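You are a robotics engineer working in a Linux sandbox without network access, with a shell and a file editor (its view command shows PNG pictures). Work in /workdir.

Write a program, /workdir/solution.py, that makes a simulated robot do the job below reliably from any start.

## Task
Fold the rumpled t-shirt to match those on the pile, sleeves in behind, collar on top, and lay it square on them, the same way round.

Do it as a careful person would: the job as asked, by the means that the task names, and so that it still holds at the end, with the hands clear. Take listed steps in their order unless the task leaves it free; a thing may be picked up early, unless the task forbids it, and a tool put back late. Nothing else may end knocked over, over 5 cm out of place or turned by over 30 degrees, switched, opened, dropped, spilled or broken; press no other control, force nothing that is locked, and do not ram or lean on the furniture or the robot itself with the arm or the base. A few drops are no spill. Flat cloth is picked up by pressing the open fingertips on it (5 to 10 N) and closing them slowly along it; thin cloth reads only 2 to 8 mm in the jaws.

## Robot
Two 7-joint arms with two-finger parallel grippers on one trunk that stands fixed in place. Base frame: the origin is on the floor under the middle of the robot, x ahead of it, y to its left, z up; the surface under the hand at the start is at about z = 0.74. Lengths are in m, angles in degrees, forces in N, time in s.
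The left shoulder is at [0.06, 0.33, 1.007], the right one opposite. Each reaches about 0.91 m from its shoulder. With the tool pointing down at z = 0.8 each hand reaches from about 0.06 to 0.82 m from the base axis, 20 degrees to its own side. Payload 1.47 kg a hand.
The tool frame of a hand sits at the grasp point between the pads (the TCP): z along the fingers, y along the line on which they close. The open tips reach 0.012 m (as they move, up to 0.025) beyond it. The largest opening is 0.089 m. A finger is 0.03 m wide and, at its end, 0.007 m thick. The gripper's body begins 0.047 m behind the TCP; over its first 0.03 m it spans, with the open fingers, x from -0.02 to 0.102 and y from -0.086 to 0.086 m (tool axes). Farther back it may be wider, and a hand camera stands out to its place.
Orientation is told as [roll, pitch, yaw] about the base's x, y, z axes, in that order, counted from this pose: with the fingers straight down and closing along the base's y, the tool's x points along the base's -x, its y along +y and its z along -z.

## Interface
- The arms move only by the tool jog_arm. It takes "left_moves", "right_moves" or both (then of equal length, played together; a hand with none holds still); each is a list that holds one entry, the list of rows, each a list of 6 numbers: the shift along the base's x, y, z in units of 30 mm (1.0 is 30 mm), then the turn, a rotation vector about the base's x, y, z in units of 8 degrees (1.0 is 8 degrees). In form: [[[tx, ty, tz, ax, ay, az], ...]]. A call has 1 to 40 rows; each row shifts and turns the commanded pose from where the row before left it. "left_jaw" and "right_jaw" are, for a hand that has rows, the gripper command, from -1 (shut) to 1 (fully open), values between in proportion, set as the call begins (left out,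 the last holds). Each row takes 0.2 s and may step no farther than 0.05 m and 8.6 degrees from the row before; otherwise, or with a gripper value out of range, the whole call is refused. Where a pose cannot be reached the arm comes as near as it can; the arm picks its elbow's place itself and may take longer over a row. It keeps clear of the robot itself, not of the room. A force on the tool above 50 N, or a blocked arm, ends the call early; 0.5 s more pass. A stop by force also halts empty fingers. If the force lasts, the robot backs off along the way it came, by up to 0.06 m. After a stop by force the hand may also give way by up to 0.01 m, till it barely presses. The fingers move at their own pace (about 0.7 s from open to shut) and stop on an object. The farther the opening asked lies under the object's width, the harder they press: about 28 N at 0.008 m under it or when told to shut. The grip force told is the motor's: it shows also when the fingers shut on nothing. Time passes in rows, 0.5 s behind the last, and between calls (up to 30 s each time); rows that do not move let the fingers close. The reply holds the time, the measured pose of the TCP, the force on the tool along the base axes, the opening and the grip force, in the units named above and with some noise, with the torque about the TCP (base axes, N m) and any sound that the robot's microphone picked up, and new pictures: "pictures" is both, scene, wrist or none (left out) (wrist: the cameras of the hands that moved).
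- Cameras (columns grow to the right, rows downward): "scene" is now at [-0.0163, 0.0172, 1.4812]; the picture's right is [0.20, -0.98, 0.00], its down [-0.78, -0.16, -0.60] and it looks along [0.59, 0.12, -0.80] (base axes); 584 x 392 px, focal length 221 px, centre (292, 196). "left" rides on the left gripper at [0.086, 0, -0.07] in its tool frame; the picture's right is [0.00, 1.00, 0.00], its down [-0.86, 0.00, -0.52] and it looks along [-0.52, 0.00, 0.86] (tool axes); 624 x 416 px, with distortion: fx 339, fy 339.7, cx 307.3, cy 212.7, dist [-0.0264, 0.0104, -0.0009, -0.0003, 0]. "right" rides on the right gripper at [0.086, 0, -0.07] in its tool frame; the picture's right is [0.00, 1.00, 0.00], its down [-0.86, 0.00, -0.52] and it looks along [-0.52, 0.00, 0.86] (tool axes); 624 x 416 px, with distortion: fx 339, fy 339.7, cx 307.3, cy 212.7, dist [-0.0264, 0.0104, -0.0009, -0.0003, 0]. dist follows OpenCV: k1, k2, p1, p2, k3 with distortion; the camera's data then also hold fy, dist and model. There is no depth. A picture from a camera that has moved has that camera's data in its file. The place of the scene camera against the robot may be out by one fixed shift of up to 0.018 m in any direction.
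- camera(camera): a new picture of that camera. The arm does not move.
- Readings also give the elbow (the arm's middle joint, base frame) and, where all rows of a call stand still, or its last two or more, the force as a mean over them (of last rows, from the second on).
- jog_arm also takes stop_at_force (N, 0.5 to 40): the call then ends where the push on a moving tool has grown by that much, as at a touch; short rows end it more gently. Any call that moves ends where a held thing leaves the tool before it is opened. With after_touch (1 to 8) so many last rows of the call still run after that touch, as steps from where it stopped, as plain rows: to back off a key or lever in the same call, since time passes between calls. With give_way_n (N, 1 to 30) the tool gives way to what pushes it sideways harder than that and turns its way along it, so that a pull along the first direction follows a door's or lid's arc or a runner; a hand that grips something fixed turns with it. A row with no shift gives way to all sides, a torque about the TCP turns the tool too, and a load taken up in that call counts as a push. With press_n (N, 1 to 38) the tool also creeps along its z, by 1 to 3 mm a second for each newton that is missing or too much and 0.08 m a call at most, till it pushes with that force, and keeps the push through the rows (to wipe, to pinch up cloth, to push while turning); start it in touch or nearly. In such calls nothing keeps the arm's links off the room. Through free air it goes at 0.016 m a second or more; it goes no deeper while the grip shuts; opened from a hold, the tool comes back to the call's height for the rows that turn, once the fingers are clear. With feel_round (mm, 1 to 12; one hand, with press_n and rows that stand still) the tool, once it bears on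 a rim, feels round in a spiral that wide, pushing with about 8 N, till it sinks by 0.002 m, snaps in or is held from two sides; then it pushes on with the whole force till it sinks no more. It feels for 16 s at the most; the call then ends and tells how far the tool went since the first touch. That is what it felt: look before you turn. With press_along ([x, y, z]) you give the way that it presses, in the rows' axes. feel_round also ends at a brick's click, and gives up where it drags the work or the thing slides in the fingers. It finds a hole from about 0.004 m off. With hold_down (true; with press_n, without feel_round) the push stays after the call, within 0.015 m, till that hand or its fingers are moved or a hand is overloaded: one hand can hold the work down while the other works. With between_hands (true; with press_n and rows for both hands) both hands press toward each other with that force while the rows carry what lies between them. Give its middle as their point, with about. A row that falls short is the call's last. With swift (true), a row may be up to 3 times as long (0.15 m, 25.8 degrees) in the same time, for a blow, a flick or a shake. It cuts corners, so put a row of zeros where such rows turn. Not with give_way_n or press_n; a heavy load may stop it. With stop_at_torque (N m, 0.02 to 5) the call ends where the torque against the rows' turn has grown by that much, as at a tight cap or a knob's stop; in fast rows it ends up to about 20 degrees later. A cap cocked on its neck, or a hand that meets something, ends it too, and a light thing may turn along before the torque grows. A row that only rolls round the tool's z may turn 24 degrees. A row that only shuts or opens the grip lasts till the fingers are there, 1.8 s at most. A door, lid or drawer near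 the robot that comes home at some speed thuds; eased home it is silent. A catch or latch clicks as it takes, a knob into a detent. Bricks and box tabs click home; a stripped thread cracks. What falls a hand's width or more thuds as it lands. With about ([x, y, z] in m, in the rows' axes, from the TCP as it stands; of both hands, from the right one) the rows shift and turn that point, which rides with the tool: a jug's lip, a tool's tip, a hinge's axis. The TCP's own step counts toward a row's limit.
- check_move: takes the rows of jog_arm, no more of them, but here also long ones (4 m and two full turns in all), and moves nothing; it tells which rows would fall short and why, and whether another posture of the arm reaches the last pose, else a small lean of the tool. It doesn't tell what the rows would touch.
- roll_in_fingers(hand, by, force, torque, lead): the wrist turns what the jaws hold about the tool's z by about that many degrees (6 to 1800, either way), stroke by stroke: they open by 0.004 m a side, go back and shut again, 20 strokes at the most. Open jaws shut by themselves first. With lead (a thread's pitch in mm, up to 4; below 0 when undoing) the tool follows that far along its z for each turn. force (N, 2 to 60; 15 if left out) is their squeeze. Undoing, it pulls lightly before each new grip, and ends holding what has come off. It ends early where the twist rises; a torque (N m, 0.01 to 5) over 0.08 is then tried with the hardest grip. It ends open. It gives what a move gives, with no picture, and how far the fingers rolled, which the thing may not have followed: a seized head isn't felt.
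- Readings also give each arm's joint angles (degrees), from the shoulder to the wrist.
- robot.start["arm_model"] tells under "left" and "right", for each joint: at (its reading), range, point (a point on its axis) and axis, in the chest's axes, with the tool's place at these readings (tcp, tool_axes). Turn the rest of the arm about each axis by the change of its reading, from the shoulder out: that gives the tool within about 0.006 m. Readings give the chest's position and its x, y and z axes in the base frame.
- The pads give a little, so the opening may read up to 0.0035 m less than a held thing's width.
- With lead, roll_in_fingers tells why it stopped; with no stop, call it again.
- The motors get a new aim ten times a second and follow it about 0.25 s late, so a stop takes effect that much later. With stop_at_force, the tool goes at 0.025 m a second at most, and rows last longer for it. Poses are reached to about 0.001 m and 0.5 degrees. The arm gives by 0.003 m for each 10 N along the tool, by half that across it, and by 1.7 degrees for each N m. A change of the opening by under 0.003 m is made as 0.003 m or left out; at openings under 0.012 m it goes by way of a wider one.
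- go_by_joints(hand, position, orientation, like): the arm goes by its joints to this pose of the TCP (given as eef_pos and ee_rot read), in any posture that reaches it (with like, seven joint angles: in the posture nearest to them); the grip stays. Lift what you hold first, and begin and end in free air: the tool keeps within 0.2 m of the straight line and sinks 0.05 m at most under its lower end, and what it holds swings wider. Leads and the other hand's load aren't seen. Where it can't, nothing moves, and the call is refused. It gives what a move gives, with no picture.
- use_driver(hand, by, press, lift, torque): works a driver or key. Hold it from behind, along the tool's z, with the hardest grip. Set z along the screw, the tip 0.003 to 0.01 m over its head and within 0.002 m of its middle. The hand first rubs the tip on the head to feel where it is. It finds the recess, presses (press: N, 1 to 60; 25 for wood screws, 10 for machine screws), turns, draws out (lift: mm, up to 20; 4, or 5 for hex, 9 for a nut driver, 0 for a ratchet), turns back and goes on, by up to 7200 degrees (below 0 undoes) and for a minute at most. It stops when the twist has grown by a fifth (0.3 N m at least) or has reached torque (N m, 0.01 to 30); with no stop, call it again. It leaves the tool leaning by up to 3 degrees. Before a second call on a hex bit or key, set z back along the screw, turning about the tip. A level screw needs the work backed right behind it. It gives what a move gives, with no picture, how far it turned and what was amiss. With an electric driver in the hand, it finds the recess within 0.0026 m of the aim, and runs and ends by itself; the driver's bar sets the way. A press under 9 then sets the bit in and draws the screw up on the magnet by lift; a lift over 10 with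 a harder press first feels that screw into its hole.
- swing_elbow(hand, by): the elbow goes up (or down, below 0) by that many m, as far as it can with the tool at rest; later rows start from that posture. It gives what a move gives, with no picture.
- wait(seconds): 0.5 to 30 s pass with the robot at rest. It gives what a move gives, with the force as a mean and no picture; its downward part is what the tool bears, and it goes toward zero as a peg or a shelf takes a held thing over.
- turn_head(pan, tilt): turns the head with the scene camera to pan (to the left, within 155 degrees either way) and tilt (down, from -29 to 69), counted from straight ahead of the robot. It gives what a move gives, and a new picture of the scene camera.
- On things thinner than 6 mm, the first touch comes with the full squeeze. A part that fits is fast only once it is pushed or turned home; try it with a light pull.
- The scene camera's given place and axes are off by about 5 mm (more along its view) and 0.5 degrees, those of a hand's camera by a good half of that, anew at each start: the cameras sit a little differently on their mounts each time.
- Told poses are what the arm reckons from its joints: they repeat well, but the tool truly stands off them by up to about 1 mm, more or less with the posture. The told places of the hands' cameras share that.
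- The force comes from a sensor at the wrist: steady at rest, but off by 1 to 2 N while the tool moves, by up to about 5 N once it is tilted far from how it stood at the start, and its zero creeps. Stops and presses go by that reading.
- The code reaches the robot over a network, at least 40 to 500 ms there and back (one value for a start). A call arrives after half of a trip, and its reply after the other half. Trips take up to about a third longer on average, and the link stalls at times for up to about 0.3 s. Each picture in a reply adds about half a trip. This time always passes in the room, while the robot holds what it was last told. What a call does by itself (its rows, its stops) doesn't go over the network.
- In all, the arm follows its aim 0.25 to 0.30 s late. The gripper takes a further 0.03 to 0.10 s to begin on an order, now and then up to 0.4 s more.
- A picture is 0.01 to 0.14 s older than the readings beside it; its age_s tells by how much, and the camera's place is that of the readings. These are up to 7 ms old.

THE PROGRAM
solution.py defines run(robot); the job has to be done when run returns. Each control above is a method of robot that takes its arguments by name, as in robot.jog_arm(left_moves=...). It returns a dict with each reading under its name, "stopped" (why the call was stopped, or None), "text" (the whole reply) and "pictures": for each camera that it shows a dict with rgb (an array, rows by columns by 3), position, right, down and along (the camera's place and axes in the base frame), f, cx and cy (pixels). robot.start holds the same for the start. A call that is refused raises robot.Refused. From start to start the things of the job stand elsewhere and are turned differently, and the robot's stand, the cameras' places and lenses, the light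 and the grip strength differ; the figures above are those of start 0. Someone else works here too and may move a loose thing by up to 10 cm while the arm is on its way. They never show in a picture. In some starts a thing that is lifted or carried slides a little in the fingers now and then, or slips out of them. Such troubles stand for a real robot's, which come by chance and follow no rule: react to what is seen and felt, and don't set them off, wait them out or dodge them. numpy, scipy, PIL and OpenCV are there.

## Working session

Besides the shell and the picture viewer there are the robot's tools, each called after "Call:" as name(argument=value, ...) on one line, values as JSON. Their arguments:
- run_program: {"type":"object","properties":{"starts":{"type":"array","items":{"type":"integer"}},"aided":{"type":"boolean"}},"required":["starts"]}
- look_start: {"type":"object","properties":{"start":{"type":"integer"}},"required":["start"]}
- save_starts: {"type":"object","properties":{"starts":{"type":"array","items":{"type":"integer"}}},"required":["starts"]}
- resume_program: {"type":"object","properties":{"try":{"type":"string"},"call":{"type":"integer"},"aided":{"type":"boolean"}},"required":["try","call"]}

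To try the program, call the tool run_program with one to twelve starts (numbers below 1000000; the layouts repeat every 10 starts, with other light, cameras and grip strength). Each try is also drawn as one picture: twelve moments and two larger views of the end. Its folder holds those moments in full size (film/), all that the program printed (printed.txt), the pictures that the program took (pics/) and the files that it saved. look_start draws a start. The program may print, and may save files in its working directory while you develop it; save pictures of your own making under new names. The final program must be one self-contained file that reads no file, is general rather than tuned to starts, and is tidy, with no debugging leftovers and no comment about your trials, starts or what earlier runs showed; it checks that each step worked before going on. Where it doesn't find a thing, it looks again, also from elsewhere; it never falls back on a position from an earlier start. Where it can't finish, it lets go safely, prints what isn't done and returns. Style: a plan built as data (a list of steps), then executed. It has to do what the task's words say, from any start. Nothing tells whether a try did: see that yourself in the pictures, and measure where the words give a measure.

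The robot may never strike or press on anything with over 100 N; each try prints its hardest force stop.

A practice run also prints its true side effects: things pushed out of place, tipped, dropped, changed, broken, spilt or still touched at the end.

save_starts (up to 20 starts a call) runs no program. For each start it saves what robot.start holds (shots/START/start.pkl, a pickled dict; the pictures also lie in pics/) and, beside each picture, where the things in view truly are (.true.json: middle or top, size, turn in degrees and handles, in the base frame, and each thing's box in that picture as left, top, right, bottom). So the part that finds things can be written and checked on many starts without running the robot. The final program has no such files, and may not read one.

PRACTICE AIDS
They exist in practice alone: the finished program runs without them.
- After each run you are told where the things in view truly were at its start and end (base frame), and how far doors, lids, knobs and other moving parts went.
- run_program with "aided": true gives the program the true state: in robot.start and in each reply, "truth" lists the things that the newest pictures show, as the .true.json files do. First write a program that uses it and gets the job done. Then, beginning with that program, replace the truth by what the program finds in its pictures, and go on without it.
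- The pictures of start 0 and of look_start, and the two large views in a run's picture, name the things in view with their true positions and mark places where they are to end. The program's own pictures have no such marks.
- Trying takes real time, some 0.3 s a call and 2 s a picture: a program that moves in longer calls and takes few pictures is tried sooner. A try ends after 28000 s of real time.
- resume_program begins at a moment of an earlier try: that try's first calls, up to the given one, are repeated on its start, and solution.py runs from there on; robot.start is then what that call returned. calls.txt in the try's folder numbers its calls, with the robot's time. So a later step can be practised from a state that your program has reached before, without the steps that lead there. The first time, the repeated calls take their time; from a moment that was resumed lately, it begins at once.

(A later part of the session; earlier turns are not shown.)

```bash
cd /workdir/dev && cat story.py && python3 story.py ../runs/024_start* 2>&1 | cut -c1-900; cat fake.py fk2.py | head -100; cat stages.py
```

```text
"""compact story of a run"""
import sys,re,ast,numpy as np
from metrics import tips
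AB={'spread the':'OPEN','draw out':'DRAW','lay it face':'LAY','stroke':'SWEEP','turn out':'TURN','fold the left':'L','fold the right':'R','fold the collar':'COL','lay it on':'TOW'}
for d in sys.argv[1:]:
    s=d.split('start')[-1]+':'; n=0; last=None; seen=set()
    for l in open(d+'/log.txt',errors='replace'):
        l=l.rstrip()
        if l[:1].isdigit():
            n=int(l.split()[0])
            m=re.search(r'stop stopped in row \d+ \((\w)\w+ hand\): (.{30})',l)
            if m and 'changed' not in l: s+=' !%s:%s'%m.groups()
        elif l.startswith('   truth'): last=ast.literal_eval(l[9:])
        elif l.startswith('STEP'): s+=' |'+next((v for k,v in AB.items() if l[5:].startswith(k)),l[5:])+'@%d'%n; seen=set()
        elif l.startswith(('TROUBLE','MISSED','AFRESH','END','ERR')) or 'Error' in l: s+=' '+l[:48].replace('the ','')
        else:
            k=l.split(' ')[0]
            if k in seen: continue
            seen.add(k)
            if k=='flat':
                v=[float(x) for x in re.findall(r'-?\d+\.?\d*',l)]; s+=' b%d c%d t%d/%d'%(v[0]*1000,v[1],-v[5]*1000,v[3]*1000)
            elif k=='fit': m=re.search(r'\] (\S+) miss.*overlap (\S+)',l); s+=' a%d o%s'%(float(m[1])%360,m[2][2:4])
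            elif k=='hem': s+=' h%d'%(float(l[4:])*1000)
            elif k=='side': s+=' j%d d%d'%tuple(float(x)*1000 for x in re.findall(r'-?\d+\.\d*',l))
    print(s)
0: a157 o20 h191 |OPEN@8 a76 o48 h193 |OPEN@22 a79 o79 h337 |LAY@36 a178 o86 h356 b63 c32 t248/227 |LAY@53 a177 o84 h344 b64 c21 t201/219 |LAY@70 a178 o84 h352 b64 c21 t206/220 AFRESH lay it face down |OPEN@87 a50 o51 h130 |OPEN@101 a181 o73 h340 b138 c34 t228/246 |LAY@115 a179 o92 h338 b7 c6 t209/211 |SWEEP@132 a178 o88 h339 b39 c45 t209/245 |TURN@149 a171 o77 j81 d108 h339 b36 c43 t246/254 |L@169 a177 o90 j4 d11 |R@181 a177 o89 j-2 d14 |COL@193 !l:the held thing left the tool;  TROUBLE a move ended early (stopped in row 16 (l |TOW@205 END None
1: a142 o20 h134 |OPEN@8 a68 o50 h199 |OPEN@22 a78 o79 h326 |DRAW@36 a84 o78 h311 |LAY@46 a180 o89 h346 b8 c36 t213/217 |SWEEP@63 a175 o77 j101 d31 h346 b5 c17 t266/264 |L@80 a181 o96 j6 d7 |R@92 a180 o88 j-2 d18 |COL@104 |TOW@117 END None
10: a237 o20 h164 |OPEN@8 a78 o48 h196 |OPEN@22 a80 o85 h334 |DRAW@36 a84 o86 h333 |LAY@46 a177 o88 h344 b49 c24 t251/226 |SWEEP@63 a176 o74 j104 d108 h344 b54 c15 t263/269 |L@76 a181 o90 j3 d108 h276 AFRESH fold left side in |OPEN@88 a186 o54 h248 |OPEN@102 a290 o67 h239 |OPEN@116 a179 o74 h332 b141 c30 t264/260 |LAY@130 a179 o93 h344 |LAY@147 TROUBLE arms have no clear way for that a180 o93 h344 |LAY@148 TROUBLE arms have no clear way for that a179 o93 h342 AFRESH lay it face down |OPEN@149 a66 o52 h144 |OPEN@163 a284 o87 h341 |DRAW@177 a291 o90 h321 |LAY@187 a175 o80 h342 b104 c36 t241/234 |LAY@204 a175 o79 h354 b99 c35 t229/226 |LAY@221 END lay it face down
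11: a139 o20 h129 |OPEN@8 a68 o50 h170 |OPEN@22 a76 o88 h311 |DRAW@36 a82 o89 h310 |LAY@46 a184 o86 h301 b35 c115 t194/209 |LAY@63 a180 o88 h308 b22 c78 t201/211 |LAY@80 a180 o87 h318 b24 c39 t201/211 |SWEEP@97 a177 o78 j96 d-17 h318 b21 c33 t259/261 |L@114 a181 o95 j2 d6 |R@126 a180 o93 j-2 d10 |COL@138 |TOW@150 !l:the held thing left the tool;  TROUBLE a move ended early (stopped in row 4 (le |TOW@160 END None
2: a235 o20 h163 |OPEN@7 a79 o49 h189 |OPEN@22 a81 o78 h341 |DRAW@37 a75 o78 h329 |LAY@47 a180 o89 h344 b41 c27 t222/255 |SWEEP@64 a180 o89 h346 b47 c22 t233/257 |TURN@78 a163 o79 j59 d104 h342 b68 c67 t187/252 AFRESH fold left side in |LAY@100 a179 o88 h348 b41 c22 t199/207 |SWEEP@117 a179 o81 h350 b87 c89 t222/229 j71 d108 AFRESH fold left side in |LAY@135 a179 o87 h346 b45 c18 t207/216 |SWEEP@152 a180 o87 h346 b52 c12 t218/220 |TURN@170 a186 o76 j70 d107 h335 b99 c52 t227/217 AFRESH fold left side in END fold left side in
3: a75 o19 h168 |OPEN@9 a78 o47 h178 |OPEN@24 a80 o78 h330 |LAY@39 a180 o92 h348 b13 c36 t212/236 |SWEEP@56 a178 o85 h322 b76 c106 t231/257 j72 d108 AFRESH fold left side in |LAY@74 a180 o92 h340 b17 c20 t212/212 |SWEEP@91 a181 o86 h338 b55 c67 t209/227 j58 d108 AFRESH fold left side in |LAY@109 a179 o93 h348 b3 c6 t216/216 |SWEEP@126 a178 o91 h339 b27 c34 t221/232 |TURN@144 a179 o80 j61 d93 h338 b54 c33 t226/217 |L@166 a184 o88 j5 d21 |R@179 a186 o92 j6 d14 |COL@191 |TOW@203 END None
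4: a140 o19 h119 |OPEN@9 a77 o47 h188 |OPEN@23 a79 o85 h344 |DRAW@37 a83 o88 h340 |LAY@47 a176 o84 h350 b60 c45 t212/217 |LAY@64 a179 o83 h356 b61 c35 t211/219 |LAY@81 a178 o83 h354 b69 c28 t209/220 AFRESH lay it face down |OPEN@98 a310 o50 h128 |OPEN@112 a178 o71 h350 |OPEN@126 a70 o84 h245 |OPEN@140 a290 o64 h201 |OPEN@154 a179 o71 h336 |OPEN@168 a290 o78 h211 AFRESH spread shirt out |OPEN@182 a179 o62 h240 |OPEN@196 a180 o71 h332 |OPEN@210 a67 o77 h205 |OPEN@224 END spread shirt out
5: a113 o19 h190 |OPEN@9 a68 o46 h180 |OPEN@24 a83 o80 h338 |LAY@39 a176 o91 h344 b8 c13 t238/206 |SWEEP@56 a175 o75 j94 d107 h338 b29 c45 t256/258 |L@74 a179 o91 j7 d20 |R@87 a179 o90 j0 d14 |COL@99 |TOW@111 END None
6: a105 o20 h139 |OPEN@9 a68 o50 h171 |OPEN@24 a77 o92 h335 |LAY@39 a179 o87 h340 b46 c35 t215/227 |SWEEP@56 a180 o88 h340 b60 c25 t229/264 |TURN@74 a166 o78 j48 d109 h341 b67 c27 t186/255 AFRESH fold left side in |LAY@96 a179 o87 h348 b40 c12 t219/230 |SWEEP@113 a180 o88 h344 b57 c8 t225/266 |TURN@131 a166 o78 j55 d109 h340 b74 c42 t191/257 AFRESH fold left side in |LAY@153 a180 o87 h348 b54 c15 t215/239 |SWEEP@170 a182 o76 h336 b145 c82 t221/258 j73 d109 AFRESH fold left side in END fold left side in
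7: a234 o18 h160 |OPEN@9 a66 o48 h183 |OPEN@24 a79 o81 h346 |DRAW@39 a81 o81 h348 |LAY@49 a178 o92 h338 b13 c7 t239/221 |SWEEP@66 a179 o85 h341 b72 c87 t242/252 j79 d107 AFRESH fold left side in |LAY@84 a177 o91 h340 b8 c15 t194/200 |SWEEP@101 a180 o82 h338 b86 c66 t208/248 j62 d108 AFRESH fold left side in |LAY@119 a179 o91 h346 b6 c16 t196/206 |SWEEP@136 a181 o83 h336 b84 c64 t235/250 |TURN@154 a171 o77 j77 d-3 h334 b48 c49 t230/256 AFRESH fold left side in END fold left side in
8: a104 o20 h127 |OPEN@9 a69 o48 h164 |OPEN@24 a80 o93 h340 |LAY@39 a178 o88 h340 b68 c25 t265/261 |LAY@56 a179 o84 h338 b71 c25 t205/207 |LAY@73 a179 o84 h340 b71 c20 t204/214 AFRESH lay it face down |OPEN@90 a292 o49 h128 |OPEN@105 a71 o72 h272 |OPEN@120 a177 o74 h329 |DRAW@135 a181 o74 h326 |LAY@147 TROUBLE arms have no clear way for that a180 o74 h328 |LAY@150 TROUBLE arms have no clear way for that a180 o75 h328 |LAY@153 TROUBLE arms have no clear way for that a180 o74 h328 AFRESH lay it face down |OPEN@156 a178 o56 h242 |OPEN@171 a76 o85 h262 |OPEN@186 TROUBLE arms have no clear way for that a77 o85 h265 |OPEN@189 a179 o55 h240 |OPEN@204 a74 o73 h186 |OPEN@219 END spread shirt out
9: a140 o20 h144 |OPEN@9 a79 o48 h177 |OPEN@24 a79 o90 h339 |LAY@39 a178 o91 h348 b7 c12 t209/215 |SWEEP@56 a180 o93 h346 b12 c4 t227/251 |TURN@74 a175 o71 j94 d107 h344 b41 c12 t253/257 |L@98 a180 o94 j5 d10 |R@111 a179 o93 j9 d8 |COL@123 |TOW@135 END None
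"""kinematic stand-in for the robot, to check planning offline"""
import pickle,sys,os,numpy as np
os.chdir('/tmp'); sys.path.insert(0,'/workdir')
import solution as S
from solution import *
S.log=lambda *a: print('    ',*a) if VERB[0] else None
VERB=[1]
LAY={0:(0.35,0.69,(0.555,0.507),-0.33),1:(0.40,0.79,(0.604,0.607),-0.23),2:(0.25,0.69,(0.454,0.507),-0.33),3:(0.25,0.59,(0.454,0.407),-0.43),5:(0.30,0.54,(0.504,0.357),-0.48),6:(0.35,0.79,(0.555,0.607),-0.23),7:(0.30,0.79,(0.504,0.607),-0.23),9:(0.20,0.54,(0.404,0.357),-0.48)}
class R:
    class Refused(Exception): pass
    def __init__(s): s.start=pickle.load(open('/workdir/shots/0/start.pkl','rb'))
class Stop(Exception): pass
rect=np.array([[-.118,-.105],[.118,-.105],[.118,.105],[-.118,.105]]); bx=lambda p,a=0:Box(drawn(turned(rect,a)+p),a)
def job(L):
    J=Job(R()); f,w,p,r=LAY[L]
    class B: front=f; wall=w; left=p[1]-0.11; right=r; pile_at=np.array(p); middle=(left+r)/2
    J.bench=b=B; J.hands.wall,J.near,J.middle=w,max(f+0.02,0.33),b.middle
    J.centre=float(np.clip(0,b.right+0.3,b.left-0.3)); J.width=0.216; J.pile=bx(B.pile_at)
    for h in HANDS:
        P=pose((J.near+0.03,J.middle+SIDE[h]*0.17),1.3,180,(38,0)); J.hands.now[h+'_joint angles']=np.degrees(J.arm[h].postures(P[None],np.array([0.]))[0])
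    def prep(choices):
        out=[]
        for routes in choices:
            risk,ch=plan(J.arm,routes,J.hands.wall,{h:J.hands.joints(h) for h in HANDS}); out.append('%.1f'%risk)
            if risk<1.5: break
        raise Stop('/'.join(out))
    J.hands.prepare=prep
    return J
def T(name,f):
    try: f()
    except (Stop,Trouble) as e: print(name,e,end=' | ')
if __name__=='__main__':
    import time
    VERB[0]=0
    for L in (1,0,7,2,5,9):
        J=job(L); print('L',L); m,c=J.middle,J.centre; A=np.array; t=time.time(); n=min(max(J.bench.front+0.025,0.3),0.41)-0.015
        J.mask=drawn(turned(SHAPE,82)+[J.near+0.18,J.middle-0.17]); J.face_up=True; J.fit=Fit(J.mask,82)
        for w in (1,-1): S.V['hem']=w; T('hem',J.lay_out)
        T('draw',J.draw_sleeve)
        for a in (0,-9,9):
            J.mask=mask=drawn(turned(SHAPE-[0.24,0],180+a)+[n+0.24,c]); J.fit=f=Fit(mask,180); J.face_up=False
            if a==0:
                for w in (1,-1): S.V['hem']=w; T('rehem',J.lay_out)
                T('sweep',J.sweep)
                for w in (1,-1): J.short_sleeves=lambda:[w]; T('unroll',J.turn_out)
            T('left',lambda:J.fold_side(-1)); T('right',lambda:J.fold_side(1))
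            J.mask=drawn(turned(np.clip(SHAPE,[0,-.105],[1,.105])-[0.24,0],180+a)+[n+0.24,c]); T('up',J.fold_collar)
            J.box=bx([n+0.36,c],a); T('tow',J.tow); print()
        print(round(time.time()-t))
from fake import *
VERB[0]=0
def fs(self,side,swap,up,slant,lean):
    fit, (own, other) = self.fit, HANDS[::-side]
    if swap: own,other=other,own
    out, tip = fit.angle + 90 * side, fit.tip(side)
    mirrored = lambda xy: fit.rigid(fit.own(xy) * [1, -1] + [0, side * (self.width + 0.016)])
    hem = self.edge_grip(fit.corner("hem", side) + toward(fit.angle) * up, out, 0.008)
    cuff = self.edge_grip(fit.rigid(tip - [0.004, 0]), fit.angle + slant * side, 0.012)
    self.fold_over([{other: (cuff, fit.angle + slant * side, lean, mirrored(cuff)), own: (hem, out, 0, mirrored(hem))}], NARROW, 0.75)
for L in (1,0,6,7,2,5,9):
    J=job(L); c=J.centre; n=min(max(J.bench.front+0.025,0.3),0.405)-0.015
    for a in (0,-8,8):
        J.mask=mask=drawn(turned(SHAPE-[0.24,0],180+a)+[n+0.24,c]); J.fit=Fit(mask,180)
        for side in (-1,1):
            if a*side<0: continue
            print('L',L,a,side,end=' : ')
            for swap,up,slant,lean in ((0,.022,50,25),(0,.05,50,25),(0,.08,50,25),(0,.11,50,25),(1,.022,70,0),(1,.05,70,0),(1,.08,70,0),(1,.11,70,0)):
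                T('',lambda:fs(J,side,swap,up,slant,lean))
            print()
import sys,glob,re,os
from core import *
from ld import ld
from mont import mont
from looks import truths
def pics(d):
    out=[]
    for f in sorted(glob.glob(d+'/c*_left.png')):
        n=int(re.search(r'c(\d+)_left',f).group(1)); out.append((n,f))
    return out
def tile(d,n,f,T,scale,half=0.31):
    c=ld(f); pile=c['position'][2]<1.28 and c['position'][1]>0.25
    v=View(c,0.785 if pile else 0.745); im=np.clip(v.rgb[:,:,::-1]*1.1,0,255).astype(np.uint8).copy()
    ms=blobs(v.cloth,0.01)
    if not ms: return np.zeros((8,8,3),np.uint8)
    m=(max if pile else min)(ms,key=lambda m:GRID[m][:,1].mean()); P=GRID[m]; ctr=(P.min(0)+P.max(0))/2
    t=T.get(n)
    if t:
        for k,p in enumerate(t['own_corners']+[t['neck']]):
            q=to_cell(p[:2]).astype(int); cv2.circle(im,tuple(map(int,q)),3,[(0,255,0),(0,255,0),(255,255,0),(255,255,0),(255,255,255)][k],-1 if k%2==0 else 1)
    h=half if np.ptp(P,axis=0).max()>0.33 else half*0.6
    q=to_cell(ctr).astype(int); a=int(h/RES)
    im=cv2.copyMakeBorder(im,200,200,200,200,0)[q[1]-a+200:q[1]+a+200,q[0]-a+200:q[0]+a+200]
    im=cv2.resize(im,(scale,scale),interpolation=cv2.INTER_AREA if 2*a>scale else cv2.INTER_CUBIC)
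    cv2.putText(im,d.split('start')[-1]+' c%d'%n,(3,14),0,0.5,(255,255,255),1)
    return im
if __name__=="__main__":
    cols=int(sys.argv[1]); scale=int(sys.argv[2]); sl=eval('slice(%s)'%sys.argv[3]); ims=[]
    for d in sys.argv[4:]:
        T=truths(d); row=[tile(d,n,f,T,scale) for n,f in pics(d)[sl]]
        per=len(range(100)[sl])
        if per>cols: per=-(-len(row)//cols)*cols
        ims+=row+[np.zeros((8,8,3),np.uint8)]*(per-len(row))
    mont(ims,'/tmp/m.png',cols)
```

```bash
cd /workdir && ls runs | tr '\n' ' '; ls runs/033_start1; cat runs/033_start1/log.txt | cut -c1-260 | head -60
```

```text
002_start1 003_start0 004_start0 004_start2 004_start3 004_start4 005_start0 005_start1 005_start15 005_start19 005_start2 005_start3 005_start4 005_start5 005_start6 005_start7 005_start8 005_start9 006_start0 006_start1 006_start12 006_start13 006_start2 006_start3 006_start4 006_start5 006_start6 006_start7 006_start8 006_start9 007_start0 007_start1 007_start2 007_start3 007_start4 007_start5 007_start6 007_start7 007_start8 007_start9 008_start0 008_start1 008_start11 008_start15 008_start2 008_start3 008_start4 008_start5 008_start6 008_start7 008_start8 008_start9 009_start0 009_start1 009_start11 009_start15 009_start2 009_start3 009_start4 009_start5 009_start6 009_start7 009_start8 009_start9 010_start0 010_start1 010_start11 010_start15 010_start2 010_start3 010_start4 010_start5 010_start6 010_start7 010_start8 010_start9 011_start0 011_start1 011_start10 011_start11 011_start2 011_start3 011_start4 011_start5 011_start6 011_start7 011_start8 011_start9 012_start5 013_start5 014_start5 015_start5 016_start5 017_start5 018_start5 019_start5 020_start5 021_start5 022_start5 023_start5 024_start0 024_start1 024_start10 024_start11 024_start2 024_start3 024_start4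 024_start5 024_start6 024_start7 024_start8 024_start9 025_start1 026_start1 027_start1 028_start1 029_start1 030_start1 031_start1 032_start1 033_start1 c003_left.pkl
c003_left.png
c003_right.pkl
c003_right.png
c012_left.pkl
c012_left.png
c012_right.pkl
c012_right.png
c024_left.pkl
c024_left.png
c024_right.pkl
c024_right.png
c033_left.pkl
c033_left.png
calls.txt
film
film.png
log.txt
pics
printed.txt
solution.py
variant {'passes': 3, 'calls': 230, 'retreat': 0.035, 'hem': 1, 'draw': 1, 'tipward': 0.8, 'guard': {'stop_at_force': 5}, 'unroll': 'a', 'short': 0.005, 'shift': -0.012, 'tow': (0.045, 0.02), 'offset': array([ 0.008, -0.01 ]), 'L': 1, 'z': 0.017, 'twist': (0, 
1 go_by_joints t 304.5 real 0.9 stop None |l [0.4301, 0.3032, 1.3001] [0.0, 41.8, -179.8] F[-0.1, 0.6, 0.5] o0.0888 g0.0 E[-0.095, 0.3401, 1.261] J[4.2, -41.6, 1.2, 114.9, -3.2, 65.0, 5.9] |r [0.4221, -0.0269, 1.2996] [0.0, 42.1, 179.9] F[-0.1, 0.3, 0.0] o0.08
   truth {'centre': [0.765, 0.063, 0.754], 'corners': [[0.662, 0.162, 0.759], [0.674, -0.027, 0.787], [0.886, -0.042, 0.746], [0.883, 0.171, 0.744]], 'top_z': 0.788, 'own_corners': [[0.876, 0.108, 0.746], [0.888, 0.017, 0.748], [0.723, 0.091, 0.745], [0.792, 0
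2 go_by_joints t 305.7 real 0.8 stop None |l [0.43, 0.3033, 1.3] [0.0, 41.9, -179.8] F[-0.2, 0.7, 0.3] o0.0888 g0.2 E[-0.095, 0.3401, 1.261] J[4.2, -41.7, 1.2, 115.0, -3.2, 65.0, 5.8] |r [0.4297, -0.0364, 1.2994] [0.0, 42.1, 180.0] F[-0.2, 0.3, -0.2] o0.0888 g
   truth {'centre': [0.765, 0.063, 0.754], 'corners': [[0.662, 0.162, 0.759], [0.674, -0.027, 0.787], [0.886, -0.042, 0.746], [0.883, 0.171, 0.744]], 'top_z': 0.788, 'own_corners': [[0.876, 0.108, 0.746], [0.888, 0.017, 0.748], [0.723, 0.091, 0.745], [0.792, 0
3 jog_arm t 306.7 real 1.5 stop None |l [0.43, 0.3032, 1.3] [0.0, 41.9, -179.9] F[-0.3, 0.6, 0.4] o0.0888 g0.1 E[-0.095, 0.3401, 1.261] J[4.2, -41.7, 1.2, 115.0, -3.2, 65.0, 5.8] |r [0.4296, -0.0368, 1.2994] [0.0, 42.0, 179.9] F[-0.3, 0.2, -0.1] o0.0888 g0.0 E
   truth {'centre': [0.765, 0.063, 0.754], 'corners': [[0.662, 0.162, 0.759], [0.674, -0.027, 0.787], [0.886, -0.042, 0.746], [0.883, 0.171, 0.744]], 'top_z': 0.788, 'own_corners': [[0.876, 0.108, 0.746], [0.888, 0.017, 0.748], [0.723, 0.091, 0.745], [0.792, 0
area 0.0469 print 0.0039
box [0.771 0.067] [0.23  0.206] 0.0 fill 0.99 jut 0.004
slide [[0.629, 0.745, 0.757, 90.0, 0.0, 8.0], [0.526, 0.432, 0.757, 90.0, 0.0, 8.0], [0.526, 0.192, 0.757, 90.0, 0.0, 8.0]]
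risk 1.74 {'left': (0, [-27.0, 36.0, -0.0, 60.0, -0.0, 84.0, -117.0])}
4 go_by_joints t 310.6 real 2.3 stop None |l [0.6289, 0.6201, 1.01] [0.0, -0.2, 90.1] F[0.5, -0.5, -0.2] o0.0888 g0.2 E[0.2512, 0.425, 1.2139] J[-26.1, 35.7, -1.5, 60.1, 0.7, 84.1, -117.3] |r [0.4299, -0.0367, 1.3001] [0.0, 42.0, 179.9] F[-0.3, 0.2, 0.1] o0.08
   truth {'centre': [0.765, 0.063, 0.754], 'corners': [[0.662, 0.162, 0.759], [0.674, -0.027, 0.787], [0.886, -0.042, 0.746], [0.883, 0.171, 0.744]], 'top_z': 0.788, 'own_corners': [[0.876, 0.108, 0.746], [0.888, 0.017, 0.748], [0.723, 0.091, 0.745], [0.792, 0
5 jog_arm t 312.4 real 1.4 stop None |l [0.6276, 0.744, 0.8152] [0.1, -7.6, 90.0] F[0.7, -0.7, -1.1] o0.0888 g0.0 E[0.285, 0.474, 1.1379] J[-31.8, 53.8, -4.2, 62.8, -3.5, 59.4, -122.5] |r [0.4302, -0.0362, 1.2999] [0.0, 42.0, 180.0] F[0.3, 0.3, -0.4] o0.0888 g
   truth {'centre': [0.765, 0.063, 0.754], 'corners': [[0.662, 0.162, 0.759], [0.674, -0.027, 0.787], [0.886, -0.042, 0.746], [0.883, 0.171, 0.744]], 'top_z': 0.788, 'own_corners': [[0.876, 0.108, 0.746], [0.888, 0.017, 0.748], [0.723, 0.091, 0.745], [0.792, 0
6 jog_arm t 313.6 real 0.8 stop None |l [0.6305, 0.7458, 0.7675] [0.0, -8.3, 90.1] F[0.7, -0.5, -0.2] o0.0888 g0.1 E[0.2928, 0.479, 1.1159] J[-31.7, 58.3, -4.3, 62.9, -4.0, 54.3, -121.5] |r [0.43, -0.0367, 1.3001] [0.0, 42.1, 179.9] F[0.0, 0.3, 0.1] o0.0888 g0
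   truth {'centre': [0.765, 0.063, 0.754], 'corners': [[0.662, 0.162, 0.759], [0.674, -0.027, 0.787], [0.886, -0.042, 0.746], [0.883, 0.171, 0.744]], 'top_z': 0.788, 'own_corners': [[0.876, 0.108, 0.746], [0.888, 0.017, 0.748], [0.723, 0.091, 0.745], [0.792, 0
7 jog_arm t 314.7 real 0.6 stop None |l [0.6284, 0.7442, 0.7564] [-0.2, -7.9, 89.6] F[0.5, -0.4, -0.2] o0.0888 g0.0 E[0.293, 0.48, 1.1149] J[-32.1, 58.5, -3.8, 64.3, -3.9, 52.6, -122.1] |r [0.4301, -0.0366, 1.3001] [0.0, 42.0, 179.9] F[-0.1, 0.4, 0.1] o0.0888 
   truth {'centre': [0.765, 0.063, 0.754], 'corners': [[0.662, 0.162, 0.759], [0.674, -0.027, 0.787], [0.886, -0.042, 0.746], [0.883, 0.171, 0.744]], 'top_z': 0.788, 'own_corners': [[0.876, 0.108, 0.746], [0.888, 0.017, 0.748], [0.723, 0.091, 0.745], [0.792, 0
8 jog_arm t 319.7 real 8.4 stop None |l [0.526, 0.1921, 0.7564] [0.3, -8.2, 90.2] F[0.1, 1.5, 1.8] o0.0888 g0.1 E[0.2251, 0.2819, 1.25] J[15.3, 25.0, 3.5, 121.7, -15.3, 37.2, -58.7] |r [0.4301, -0.0366, 1.3001] [0.0, 42.0, 179.9] F[-0.3, 0.0, 0.2] o0.0888 g0.1
   truth {'centre': [0.765, 0.063, 0.754], 'corners': [[0.662, 0.162, 0.759], [0.674, -0.027, 0.787], [0.886, -0.042, 0.746], [0.883, 0.171, 0.744]], 'top_z': 0.788, 'own_corners': [[0.876, 0.108, 0.746], [0.888, 0.017, 0.748], [0.723, 0.091, 0.745], [0.792, 0
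9 jog_arm t 321.6 real 3.1 stop None |l [0.526, 0.2045, 0.817] [0.1, -8.1, 90.2] F[0.3, -0.6, 0.0] o0.0888 g0.1 E[0.1899, 0.2951, 1.2732] J[13.3, 16.7, 4.6, 122.1, -12.9, 44.6, -62.5] |r [0.4301, -0.0366, 1.3001] [0.0, 42.0, 179.9] F[0.0, 0.1, 0.1] o0.0888 g0.
   truth {'centre': [0.765, 0.063, 0.754], 'corners': [[0.662, 0.162, 0.759], [0.674, -0.027, 0.787], [0.886, -0.042, 0.746], [0.883, 0.171, 0.744]], 'top_z': 0.788, 'own_corners': [[0.876, 0.108, 0.746], [0.888, 0.017, 0.748], [0.723, 0.091, 0.745], [0.792, 0
10 jog_arm t 323.0 real 0.7 stop None |l [0.5261, 0.2939, 1.0094] [0.0, 0.3, 90.0] F[0.3, 0.0, -0.5] o0.0888 g0.0 E[0.1031, 0.327, 1.302] J[3.3, -1.8, 1.0, 112.0, 0.3, 69.8, -85.9] |r [0.43, -0.0365, 1.3001] [0.0, 42.0, 179.9] F[-0.7, 0.2, -0.1] o0.0888 g0.0 E
   truth {'centre': [0.765, 0.063, 0.754], 'corners': [[0.662, 0.162, 0.759], [0.674, -0.027, 0.787], [0.886, -0.042, 0.746], [0.883, 0.171, 0.744]], 'top_z': 0.788, 'own_corners': [[0.876, 0.108, 0.746], [0.888, 0.017, 0.748], [0.723, 0.091, 0.745], [0.792, 0
11 go_by_joints t 325.9 real 1.4 stop None |l [0.4295, 0.3034, 1.3003] [0.2, 42.1, -179.6] F[-0.3, 0.8, 0.6] o0.0888 g0.0 E[-0.0959, 0.3389, 1.26] J[3.9, -41.8, 1.4, 115.1, -2.9, 64.8, 5.8] |r [0.4299, -0.0365, 1.3001] [0.0, 42.0, 179.9] F[-0.6, 0.1, 0.0] o0.0
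   truth {'centre': [0.765, 0.063, 0.754], 'corners': [[0.662, 0.162, 0.759], [0.674, -0.027, 0.787], [0.886, -0.042, 0.746], [0.883, 0.171, 0.744]], 'top_z': 0.788, 'own_corners': [[0.876, 0.108, 0.746], [0.888, 0.017, 0.748], [0.723, 0.091, 0.745], [0.792, 0
12 jog_arm t 326.9 real 1.6 stop None |l [0.4302, 0.3027, 1.2999] [0.1, 42.0, -179.8] F[-0.1, 0.8, 0.2] o0.0888 g0.1 E[-0.0962, 0.339, 1.261] J[3.9, -41.7, 1.4, 115.1, -2.9, 64.8, 5.7] |r [0.4301, -0.0366, 1.3001] [0.0, 42.0, 179.9] F[-0.3, 0.2, 0.1] o0.0888 g
   truth {'centre': [0.765, 0.063, 0.754], 'corners': [[0.662, 0.162, 0.759], [0.674, -0.027, 0.787], [0.886, -0.042, 0.746], [0.883, 0.171, 0.744]], 'top_z': 0.788, 'own_corners': [[0.876, 0.108, 0.746], [0.888, 0.017, 0.748], [0.723, 0.091, 0.745], [0.792, 0
box [0.52  0.073] [0.227 0.206] -1.5 fill 0.94 jut 0.006
risk 0.7 {'left': (180, [3.0, 26.0, 0.0, 76.0, -0.0, 79.0, 53.0]), 'right': (360, [27.0, 38.0, -0.0, 58.0, 0.0, 78.0, 76.0])}
13 go_by_joints t 329.8 real 2.3 stop None |l [0.6598, 0.2933, 1.0101] [0.0, 0.1, -131.2] F[0.2, -0.4, -0.2] o0.0888 g0.1 E[0.233, 0.3189, 1.249] J[3.8, 25.5, -0.4, 76.0, 0.1, 78.4, 52.3] |r [0.4301, -0.0367, 1.3001] [0.0, 42.0, 179.9] F[-0.3, 0.4, 0.1] o0.088
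   truth {'centre': [0.765, 0.063, 0.754], 'corners': [[0.662, 0.162, 0.759], [0.674, -0.027, 0.787], [0.886, -0.042, 0.746], [0.883, 0.171, 0.744]], 'top_z': 0.788, 'own_corners': [[0.876, 0.108, 0.746], [0.888, 0.017, 0.748], [0.723, 0.091, 0.745], [0.792, 0
14 go_by_joints t 331.9 real 1.4 stop None |l [0.6602, 0.2933, 1.0102] [0.1, 0.1, -131.2] F[0.1, -0.5, -0.1] o0.0888 g0.1 E[0.233, 0.3189, 1.249] J[3.8, 25.5, -0.4, 76.0, 0.1, 78.4, 52.2] |r [0.6601, -0.0266, 1.0096] [-5.8, 1.4, 130.8] F[-0.2, 0.8, 0.3] o0.088
   truth {'centre': [0.765, 0.063, 0.754], 'corners': [[0.662, 0.162, 0.759], [0.674, -0.027, 0.787], [0.886, -0.042, 0.746], [0.883, 0.171, 0.744]], 'top_z': 0.788, 'own_corners': [[0.876, 0.108, 0.746], [0.888, 0.017, 0.748], [0.723, 0.091, 0.745], [0.792, 0
15 jog_arm t 334.5 real 1.3 stop None |l [0.678, 0.1496, 0.8314] [-0.3, -0.2, -130.9] F[0.3, -0.4, -0.4] o0.0448 g0.2 E[0.287, 0.268, 1.1888] J[15.0, 42.2, 1.8, 78.9, -1.3, 59.3, 66.1] |r [0.6884, -0.0109, 0.8334] [0.0, 10.0, 130.9] F[-0.5, 0.2, -0.3] o0.0448 
   truth {'centre': [0.765, 0.063, 0.754], 'corners': [[0.662, 0.162, 0.759], [0.674, -0.027, 0.787], [0.886, -0.042, 0.746], [0.883, 0.171, 0.744]], 'top_z': 0.788, 'own_corners': [[0.876, 0.108, 0.746], [0.888, 0.017, 0.748], [0.723, 0.091, 0.745], [0.792, 0
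16 jog_arm t 335.9 real 4.5 stop None |l [0.6782, 0.1495, 0.7805] [0.4, 0.3, -130.9] F[1.6, -0.1, 3.6] o0.0448 g0.4 E[0.2981, 0.2642, 1.1729] J[15.3, 45.9, 1.4, 81.6, -1.5, 52.0, 66.3] |r [0.6885, -0.0123, 0.7787] [-0.1, 10.0, 131.3] F[-0.7, 0.3, -0.1] o0.0448
   truth {'centre': [0.765, 0.063, 0.753], 'corners': [[0.666, 0.164, 0.747], [0.678, -0.028, 0.744], [0.886, -0.042, 0.746], [0.883, 0.171, 0.744]], 'top_z': 0.786, 'own_corners': [[0.876, 0.108, 0.746], [0.888, 0.017, 0.748], [0.723, 0.091, 0.745], [0.791, 0
17 jog_arm t 337.4 real 9.0 stop None |l [0.6781, 0.1496, 0.7794] [0.4, 0.4, -130.9] F[1.5, 0.3, 4.5] o0.0452 g0.9 E[0.2981, 0.2642, 1.1729] J[15.3, 46.0, 1.4, 81.6, -1.5, 51.9, 66.3] |r [0.6889, -0.0119, 0.7729] [-0.3, 10.0, 131.4] F[-0.5, 0.0, 3.1] o0.0452 g
   truth {'centre': [0.765, 0.062, 0.752], 'corners': [[0.666, 0.164, 0.747], [0.679, -0.028, 0.743], [0.886, -0.042, 0.746], [0.883, 0.171, 0.744]], 'top_z': 0.784, 'own_corners': [[0.876, 0.108, 0.746], [0.888, 0.017, 0.748], [0.723, 0.091, 0.745], [0.791, 0
18 jog_arm t 340.0 real 23.8 stop None |l [0.6771, 0.1475, 0.7739] [0.5, 0.0, -131.1] F[0.1, -2.4, 5.7] o0.0056 g16.1 E[0.3001, 0.263, 1.171] J[15.2, 46.5, 1.6, 81.7, -1.3, 51.4, 66.1] |r [0.6897, -0.0096, 0.774] [-0.5, 10.0, 131.4] F[1.2, 2.5, 5.6] o0.0076 g2
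   truth {'centre': [0.758, 0.061, 0.752], 'corners': [[0.676, 0.164, 0.741], [0.7, -0.035, 0.746], [0.886, -0.042, 0.746], [0.882, 0.171, 0.744]], 'top_z': 0.784, 'own_corners': [[0.875, 0.108, 0.747], [0.887, 0.017, 0.748], [0.721, 0.09, 0.745], [0.78, 0.031
stack {'left': [[0.677, 0.149, 0.82, 229.0, 0.0, 0.0], [0.642, 0.152, 0.851, 227.5, 0.0, 0.0], [0.522, 0.155, 0.856, 227.5, 0.0, 0.0], [0.462, 0.156, 0.841, 227.5, 0.0, 0.0], [0.428, 0.157, 0.823, 227.5, 0.0, 0.0]], 'right': [[0.684, -0.009, 0.82, 131.0, 2.669
19 jog_arm t 343.2 real 32.5 stop None |l [0.4278, 0.1582, 0.8197] [0.1, 0.1, -132.3] F[1.4, -2.1, 1.1] o0.0056 g16.1 E[0.119, 0.3031, 1.2979] J[20.2, 2.4, 4.8, 141.5, -0.5, 36.0, 73.1] |r [0.4303, -0.0033, 0.8178] [0.2, 0.1, 129.5] F[1.0, 1.8, 1.3] o0.0071 g2
   truth {'centre': [0.502, 0.061, 0.793], 'corners': [[0.436, -0.022, 0.783], [0.621, -0.052, 0.773], [0.639, 0.156, 0.784], [0.432, 0.171, 0.789]], 'top_z': 0.826, 'own_corners': [[0.626, 0.093, 0.788], [0.627, 0.003, 0.788], [0.47, 0.094, 0.786], [0.519, 0.
20 jog_arm t 346.1 real 17.4 stop None |l [0.4273, 0.1583, 0.8781] [-0.5, 0.1, -132.3] F[0.3, -0.6, -0.4] o0.0344 g0.1 E[0.0851, 0.3159, 1.3031] J[20.2, -4.7, 5.0, 137.9, 0.2, 47.2, 72.7] |r [0.4303, -0.0047, 0.8733] [0.3, 0.1, 129.5] F[-0.2, 0.3, 0.2] o0.0351
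   truth {'centre': [0.503, 0.061, 0.794], 'corners': [[0.403, -0.015, 0.812], [0.621, -0.051, 0.773], [0.639, 0.156, 0.784], [0.413, 0.17, 0.802]], 'top_z': 0.822, 'own_corners': [[0.626, 0.093, 0.788], [0.627, 0.003, 0.788], [0.47, 0.093, 0.786], [0.522, 0.0
21 jog_arm t 347.7 real 0.7 stop None |l [0.4401, 0.2938, 1.0101] [0.1, 0.1, -132.2] F[0.3, -0.7, -0.3] o0.0344 g0.1 E[0.0179, 0.344, 1.3007] J[11.8, -18.6, -5.6, 128.6, -1.9, 69.8, 54.9] |r [0.4395, -0.0268, 1.0106] [0.2, 0.1, 129.5] F[-0.3, 0.4, 0.2] o0.0351
   truth {'centre': [0.503, 0.061, 0.794], 'corners': [[0.403, -0.015, 0.812], [0.621, -0.051, 0.773], [0.639, 0.156, 0.784], [0.413, 0.17, 0.802]], 'top_z': 0.822, 'own_corners': [[0.626, 0.093, 0.788], [0.627, 0.003, 0.788], [0.47, 0.093, 0.786], [0.522, 0.0
22 go_by_joints t 349.9 real 1.1 stop None |l [0.4308, 0.3035, 1.3006] [0.0, 42.0, -180.0] F[-0.1, 0.7, 0.3] o0.0344 g0.0 E[-0.0951, 0.3399, 1.261] J[4.2, -41.7, 1.2, 115.0, -3.2, 64.8, 5.7] |r [0.4394, -0.0266, 1.0102] [0.3, 0.1, 129.5] F[-0.2, 0.3, 0.1] o0.0
   truth {'centre': [0.503, 0.061, 0.794], 'corners': [[0.403, -0.015, 0.812], [0.621, -0.051, 0.773], [0.639, 0.156, 0.784], [0.413, 0.17, 0.802]], 'top_z': 0.822, 'own_corners': [[0.626, 0.093, 0.788], [0.627, 0.003, 0.788], [0.47, 0.093, 0.786], [0.522, 0.0
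23 go_by_joints t 351.6 real 1.0 stop None |l [0.4305, 0.3032, 1.3003] [0.0, 42.0, -179.9] F[-0.2, 0.3, 0.6] o0.0344 g0.1 E[-0.0951, 0.3399, 1.261] J[4.2, -41.7, 1.2, 115.0, -3.2, 64.9, 5.8] |r [0.4298, -0.037, 1.2998] [-0.2, 41.9, 179.9] F[-0.7, 0.2, 0.2] o0.
   truth {'centre': [0.503, 0.061, 0.794], 'corners': [[0.403, -0.015, 0.812], [0.621, -0.051, 0.773], [0.639, 0.156, 0.784], [0.413, 0.17, 0.802]], 'top_z': 0.822, 'own_corners': [[0.626, 0.093, 0.788], [0.627, 0.003, 0.788], [0.47, 0.093, 0.786], [0.522, 0.0
24 jog_arm t 353.1 real 1.7 stop None |l [0.4306, 0.3032, 1.3003] [0.0, 42.0, -179.9] F[-0.1, 0.4, 0.5] o0.0888 g0.1 E[-0.0951, 0.3399, 1.261] J[4.2, -41.7, 1.2, 115.0, -3.2, 64.9, 5.8] |r [0.43, -0.0369, 1.2997] [-0.2, 41.9, 179.8] F[-0.2, 0.3, 0.1] o0.0888 g
   truth {'centre': [0.503, 0.061, 0.794], 'corners': [[0.403, -0.015, 0.812], [0.621, -0.051, 0.773], [0.639, 0.156, 0.784], [0.413, 0.17, 0.802]], 'top_z': 0.822, 'own_corners': [[0.626, 0.093, 0.788], [0.627, 0.003, 0.788], [0.47, 0.093, 0.786], [0.522, 0.0
slide [[0.503, -0.062, 0.757, 88.5, 0.0, 8.0], [0.591, 0.485, 0.757, 90.0, 0.0, 8.0]]
risk 0.0 {'left': (0, [5.0, -6.0, -0.0, 117.0, -0.0, 70.0, -87.0])}
25 go_by_joints t 356.3 real 2.4 stop None |l [0.5035, 0.2935, 1.0107] [0.0, -0.1, 88.5] F[0.3, -0.6, -0.4] o0.0888 g0.1 E[0.0808, 0.329, 1.3039] J[6.3, -6.1, -1.5, 116.5, -0.3, 69.6, -86.5] |r [0.4302, -0.0368, 1.2997] [-0.2, 41.9, 179.8] F[-0.3, 0.3, -0.1] o
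   truth {'centre': [0.503, 0.061, 0.794], 'corners': [[0.403, -0.015, 0.812], [0.621, -0.051, 0.773], [0.639, 0.156, 0.784], [0.413, 0.17, 0.802]], 'top_z': 0.822, 'own_corners': [[0.626, 0.093, 0.788], [0.627, 0.003, 0.788], [0.47, 0.093, 0.786], [0.522, 0.0
```

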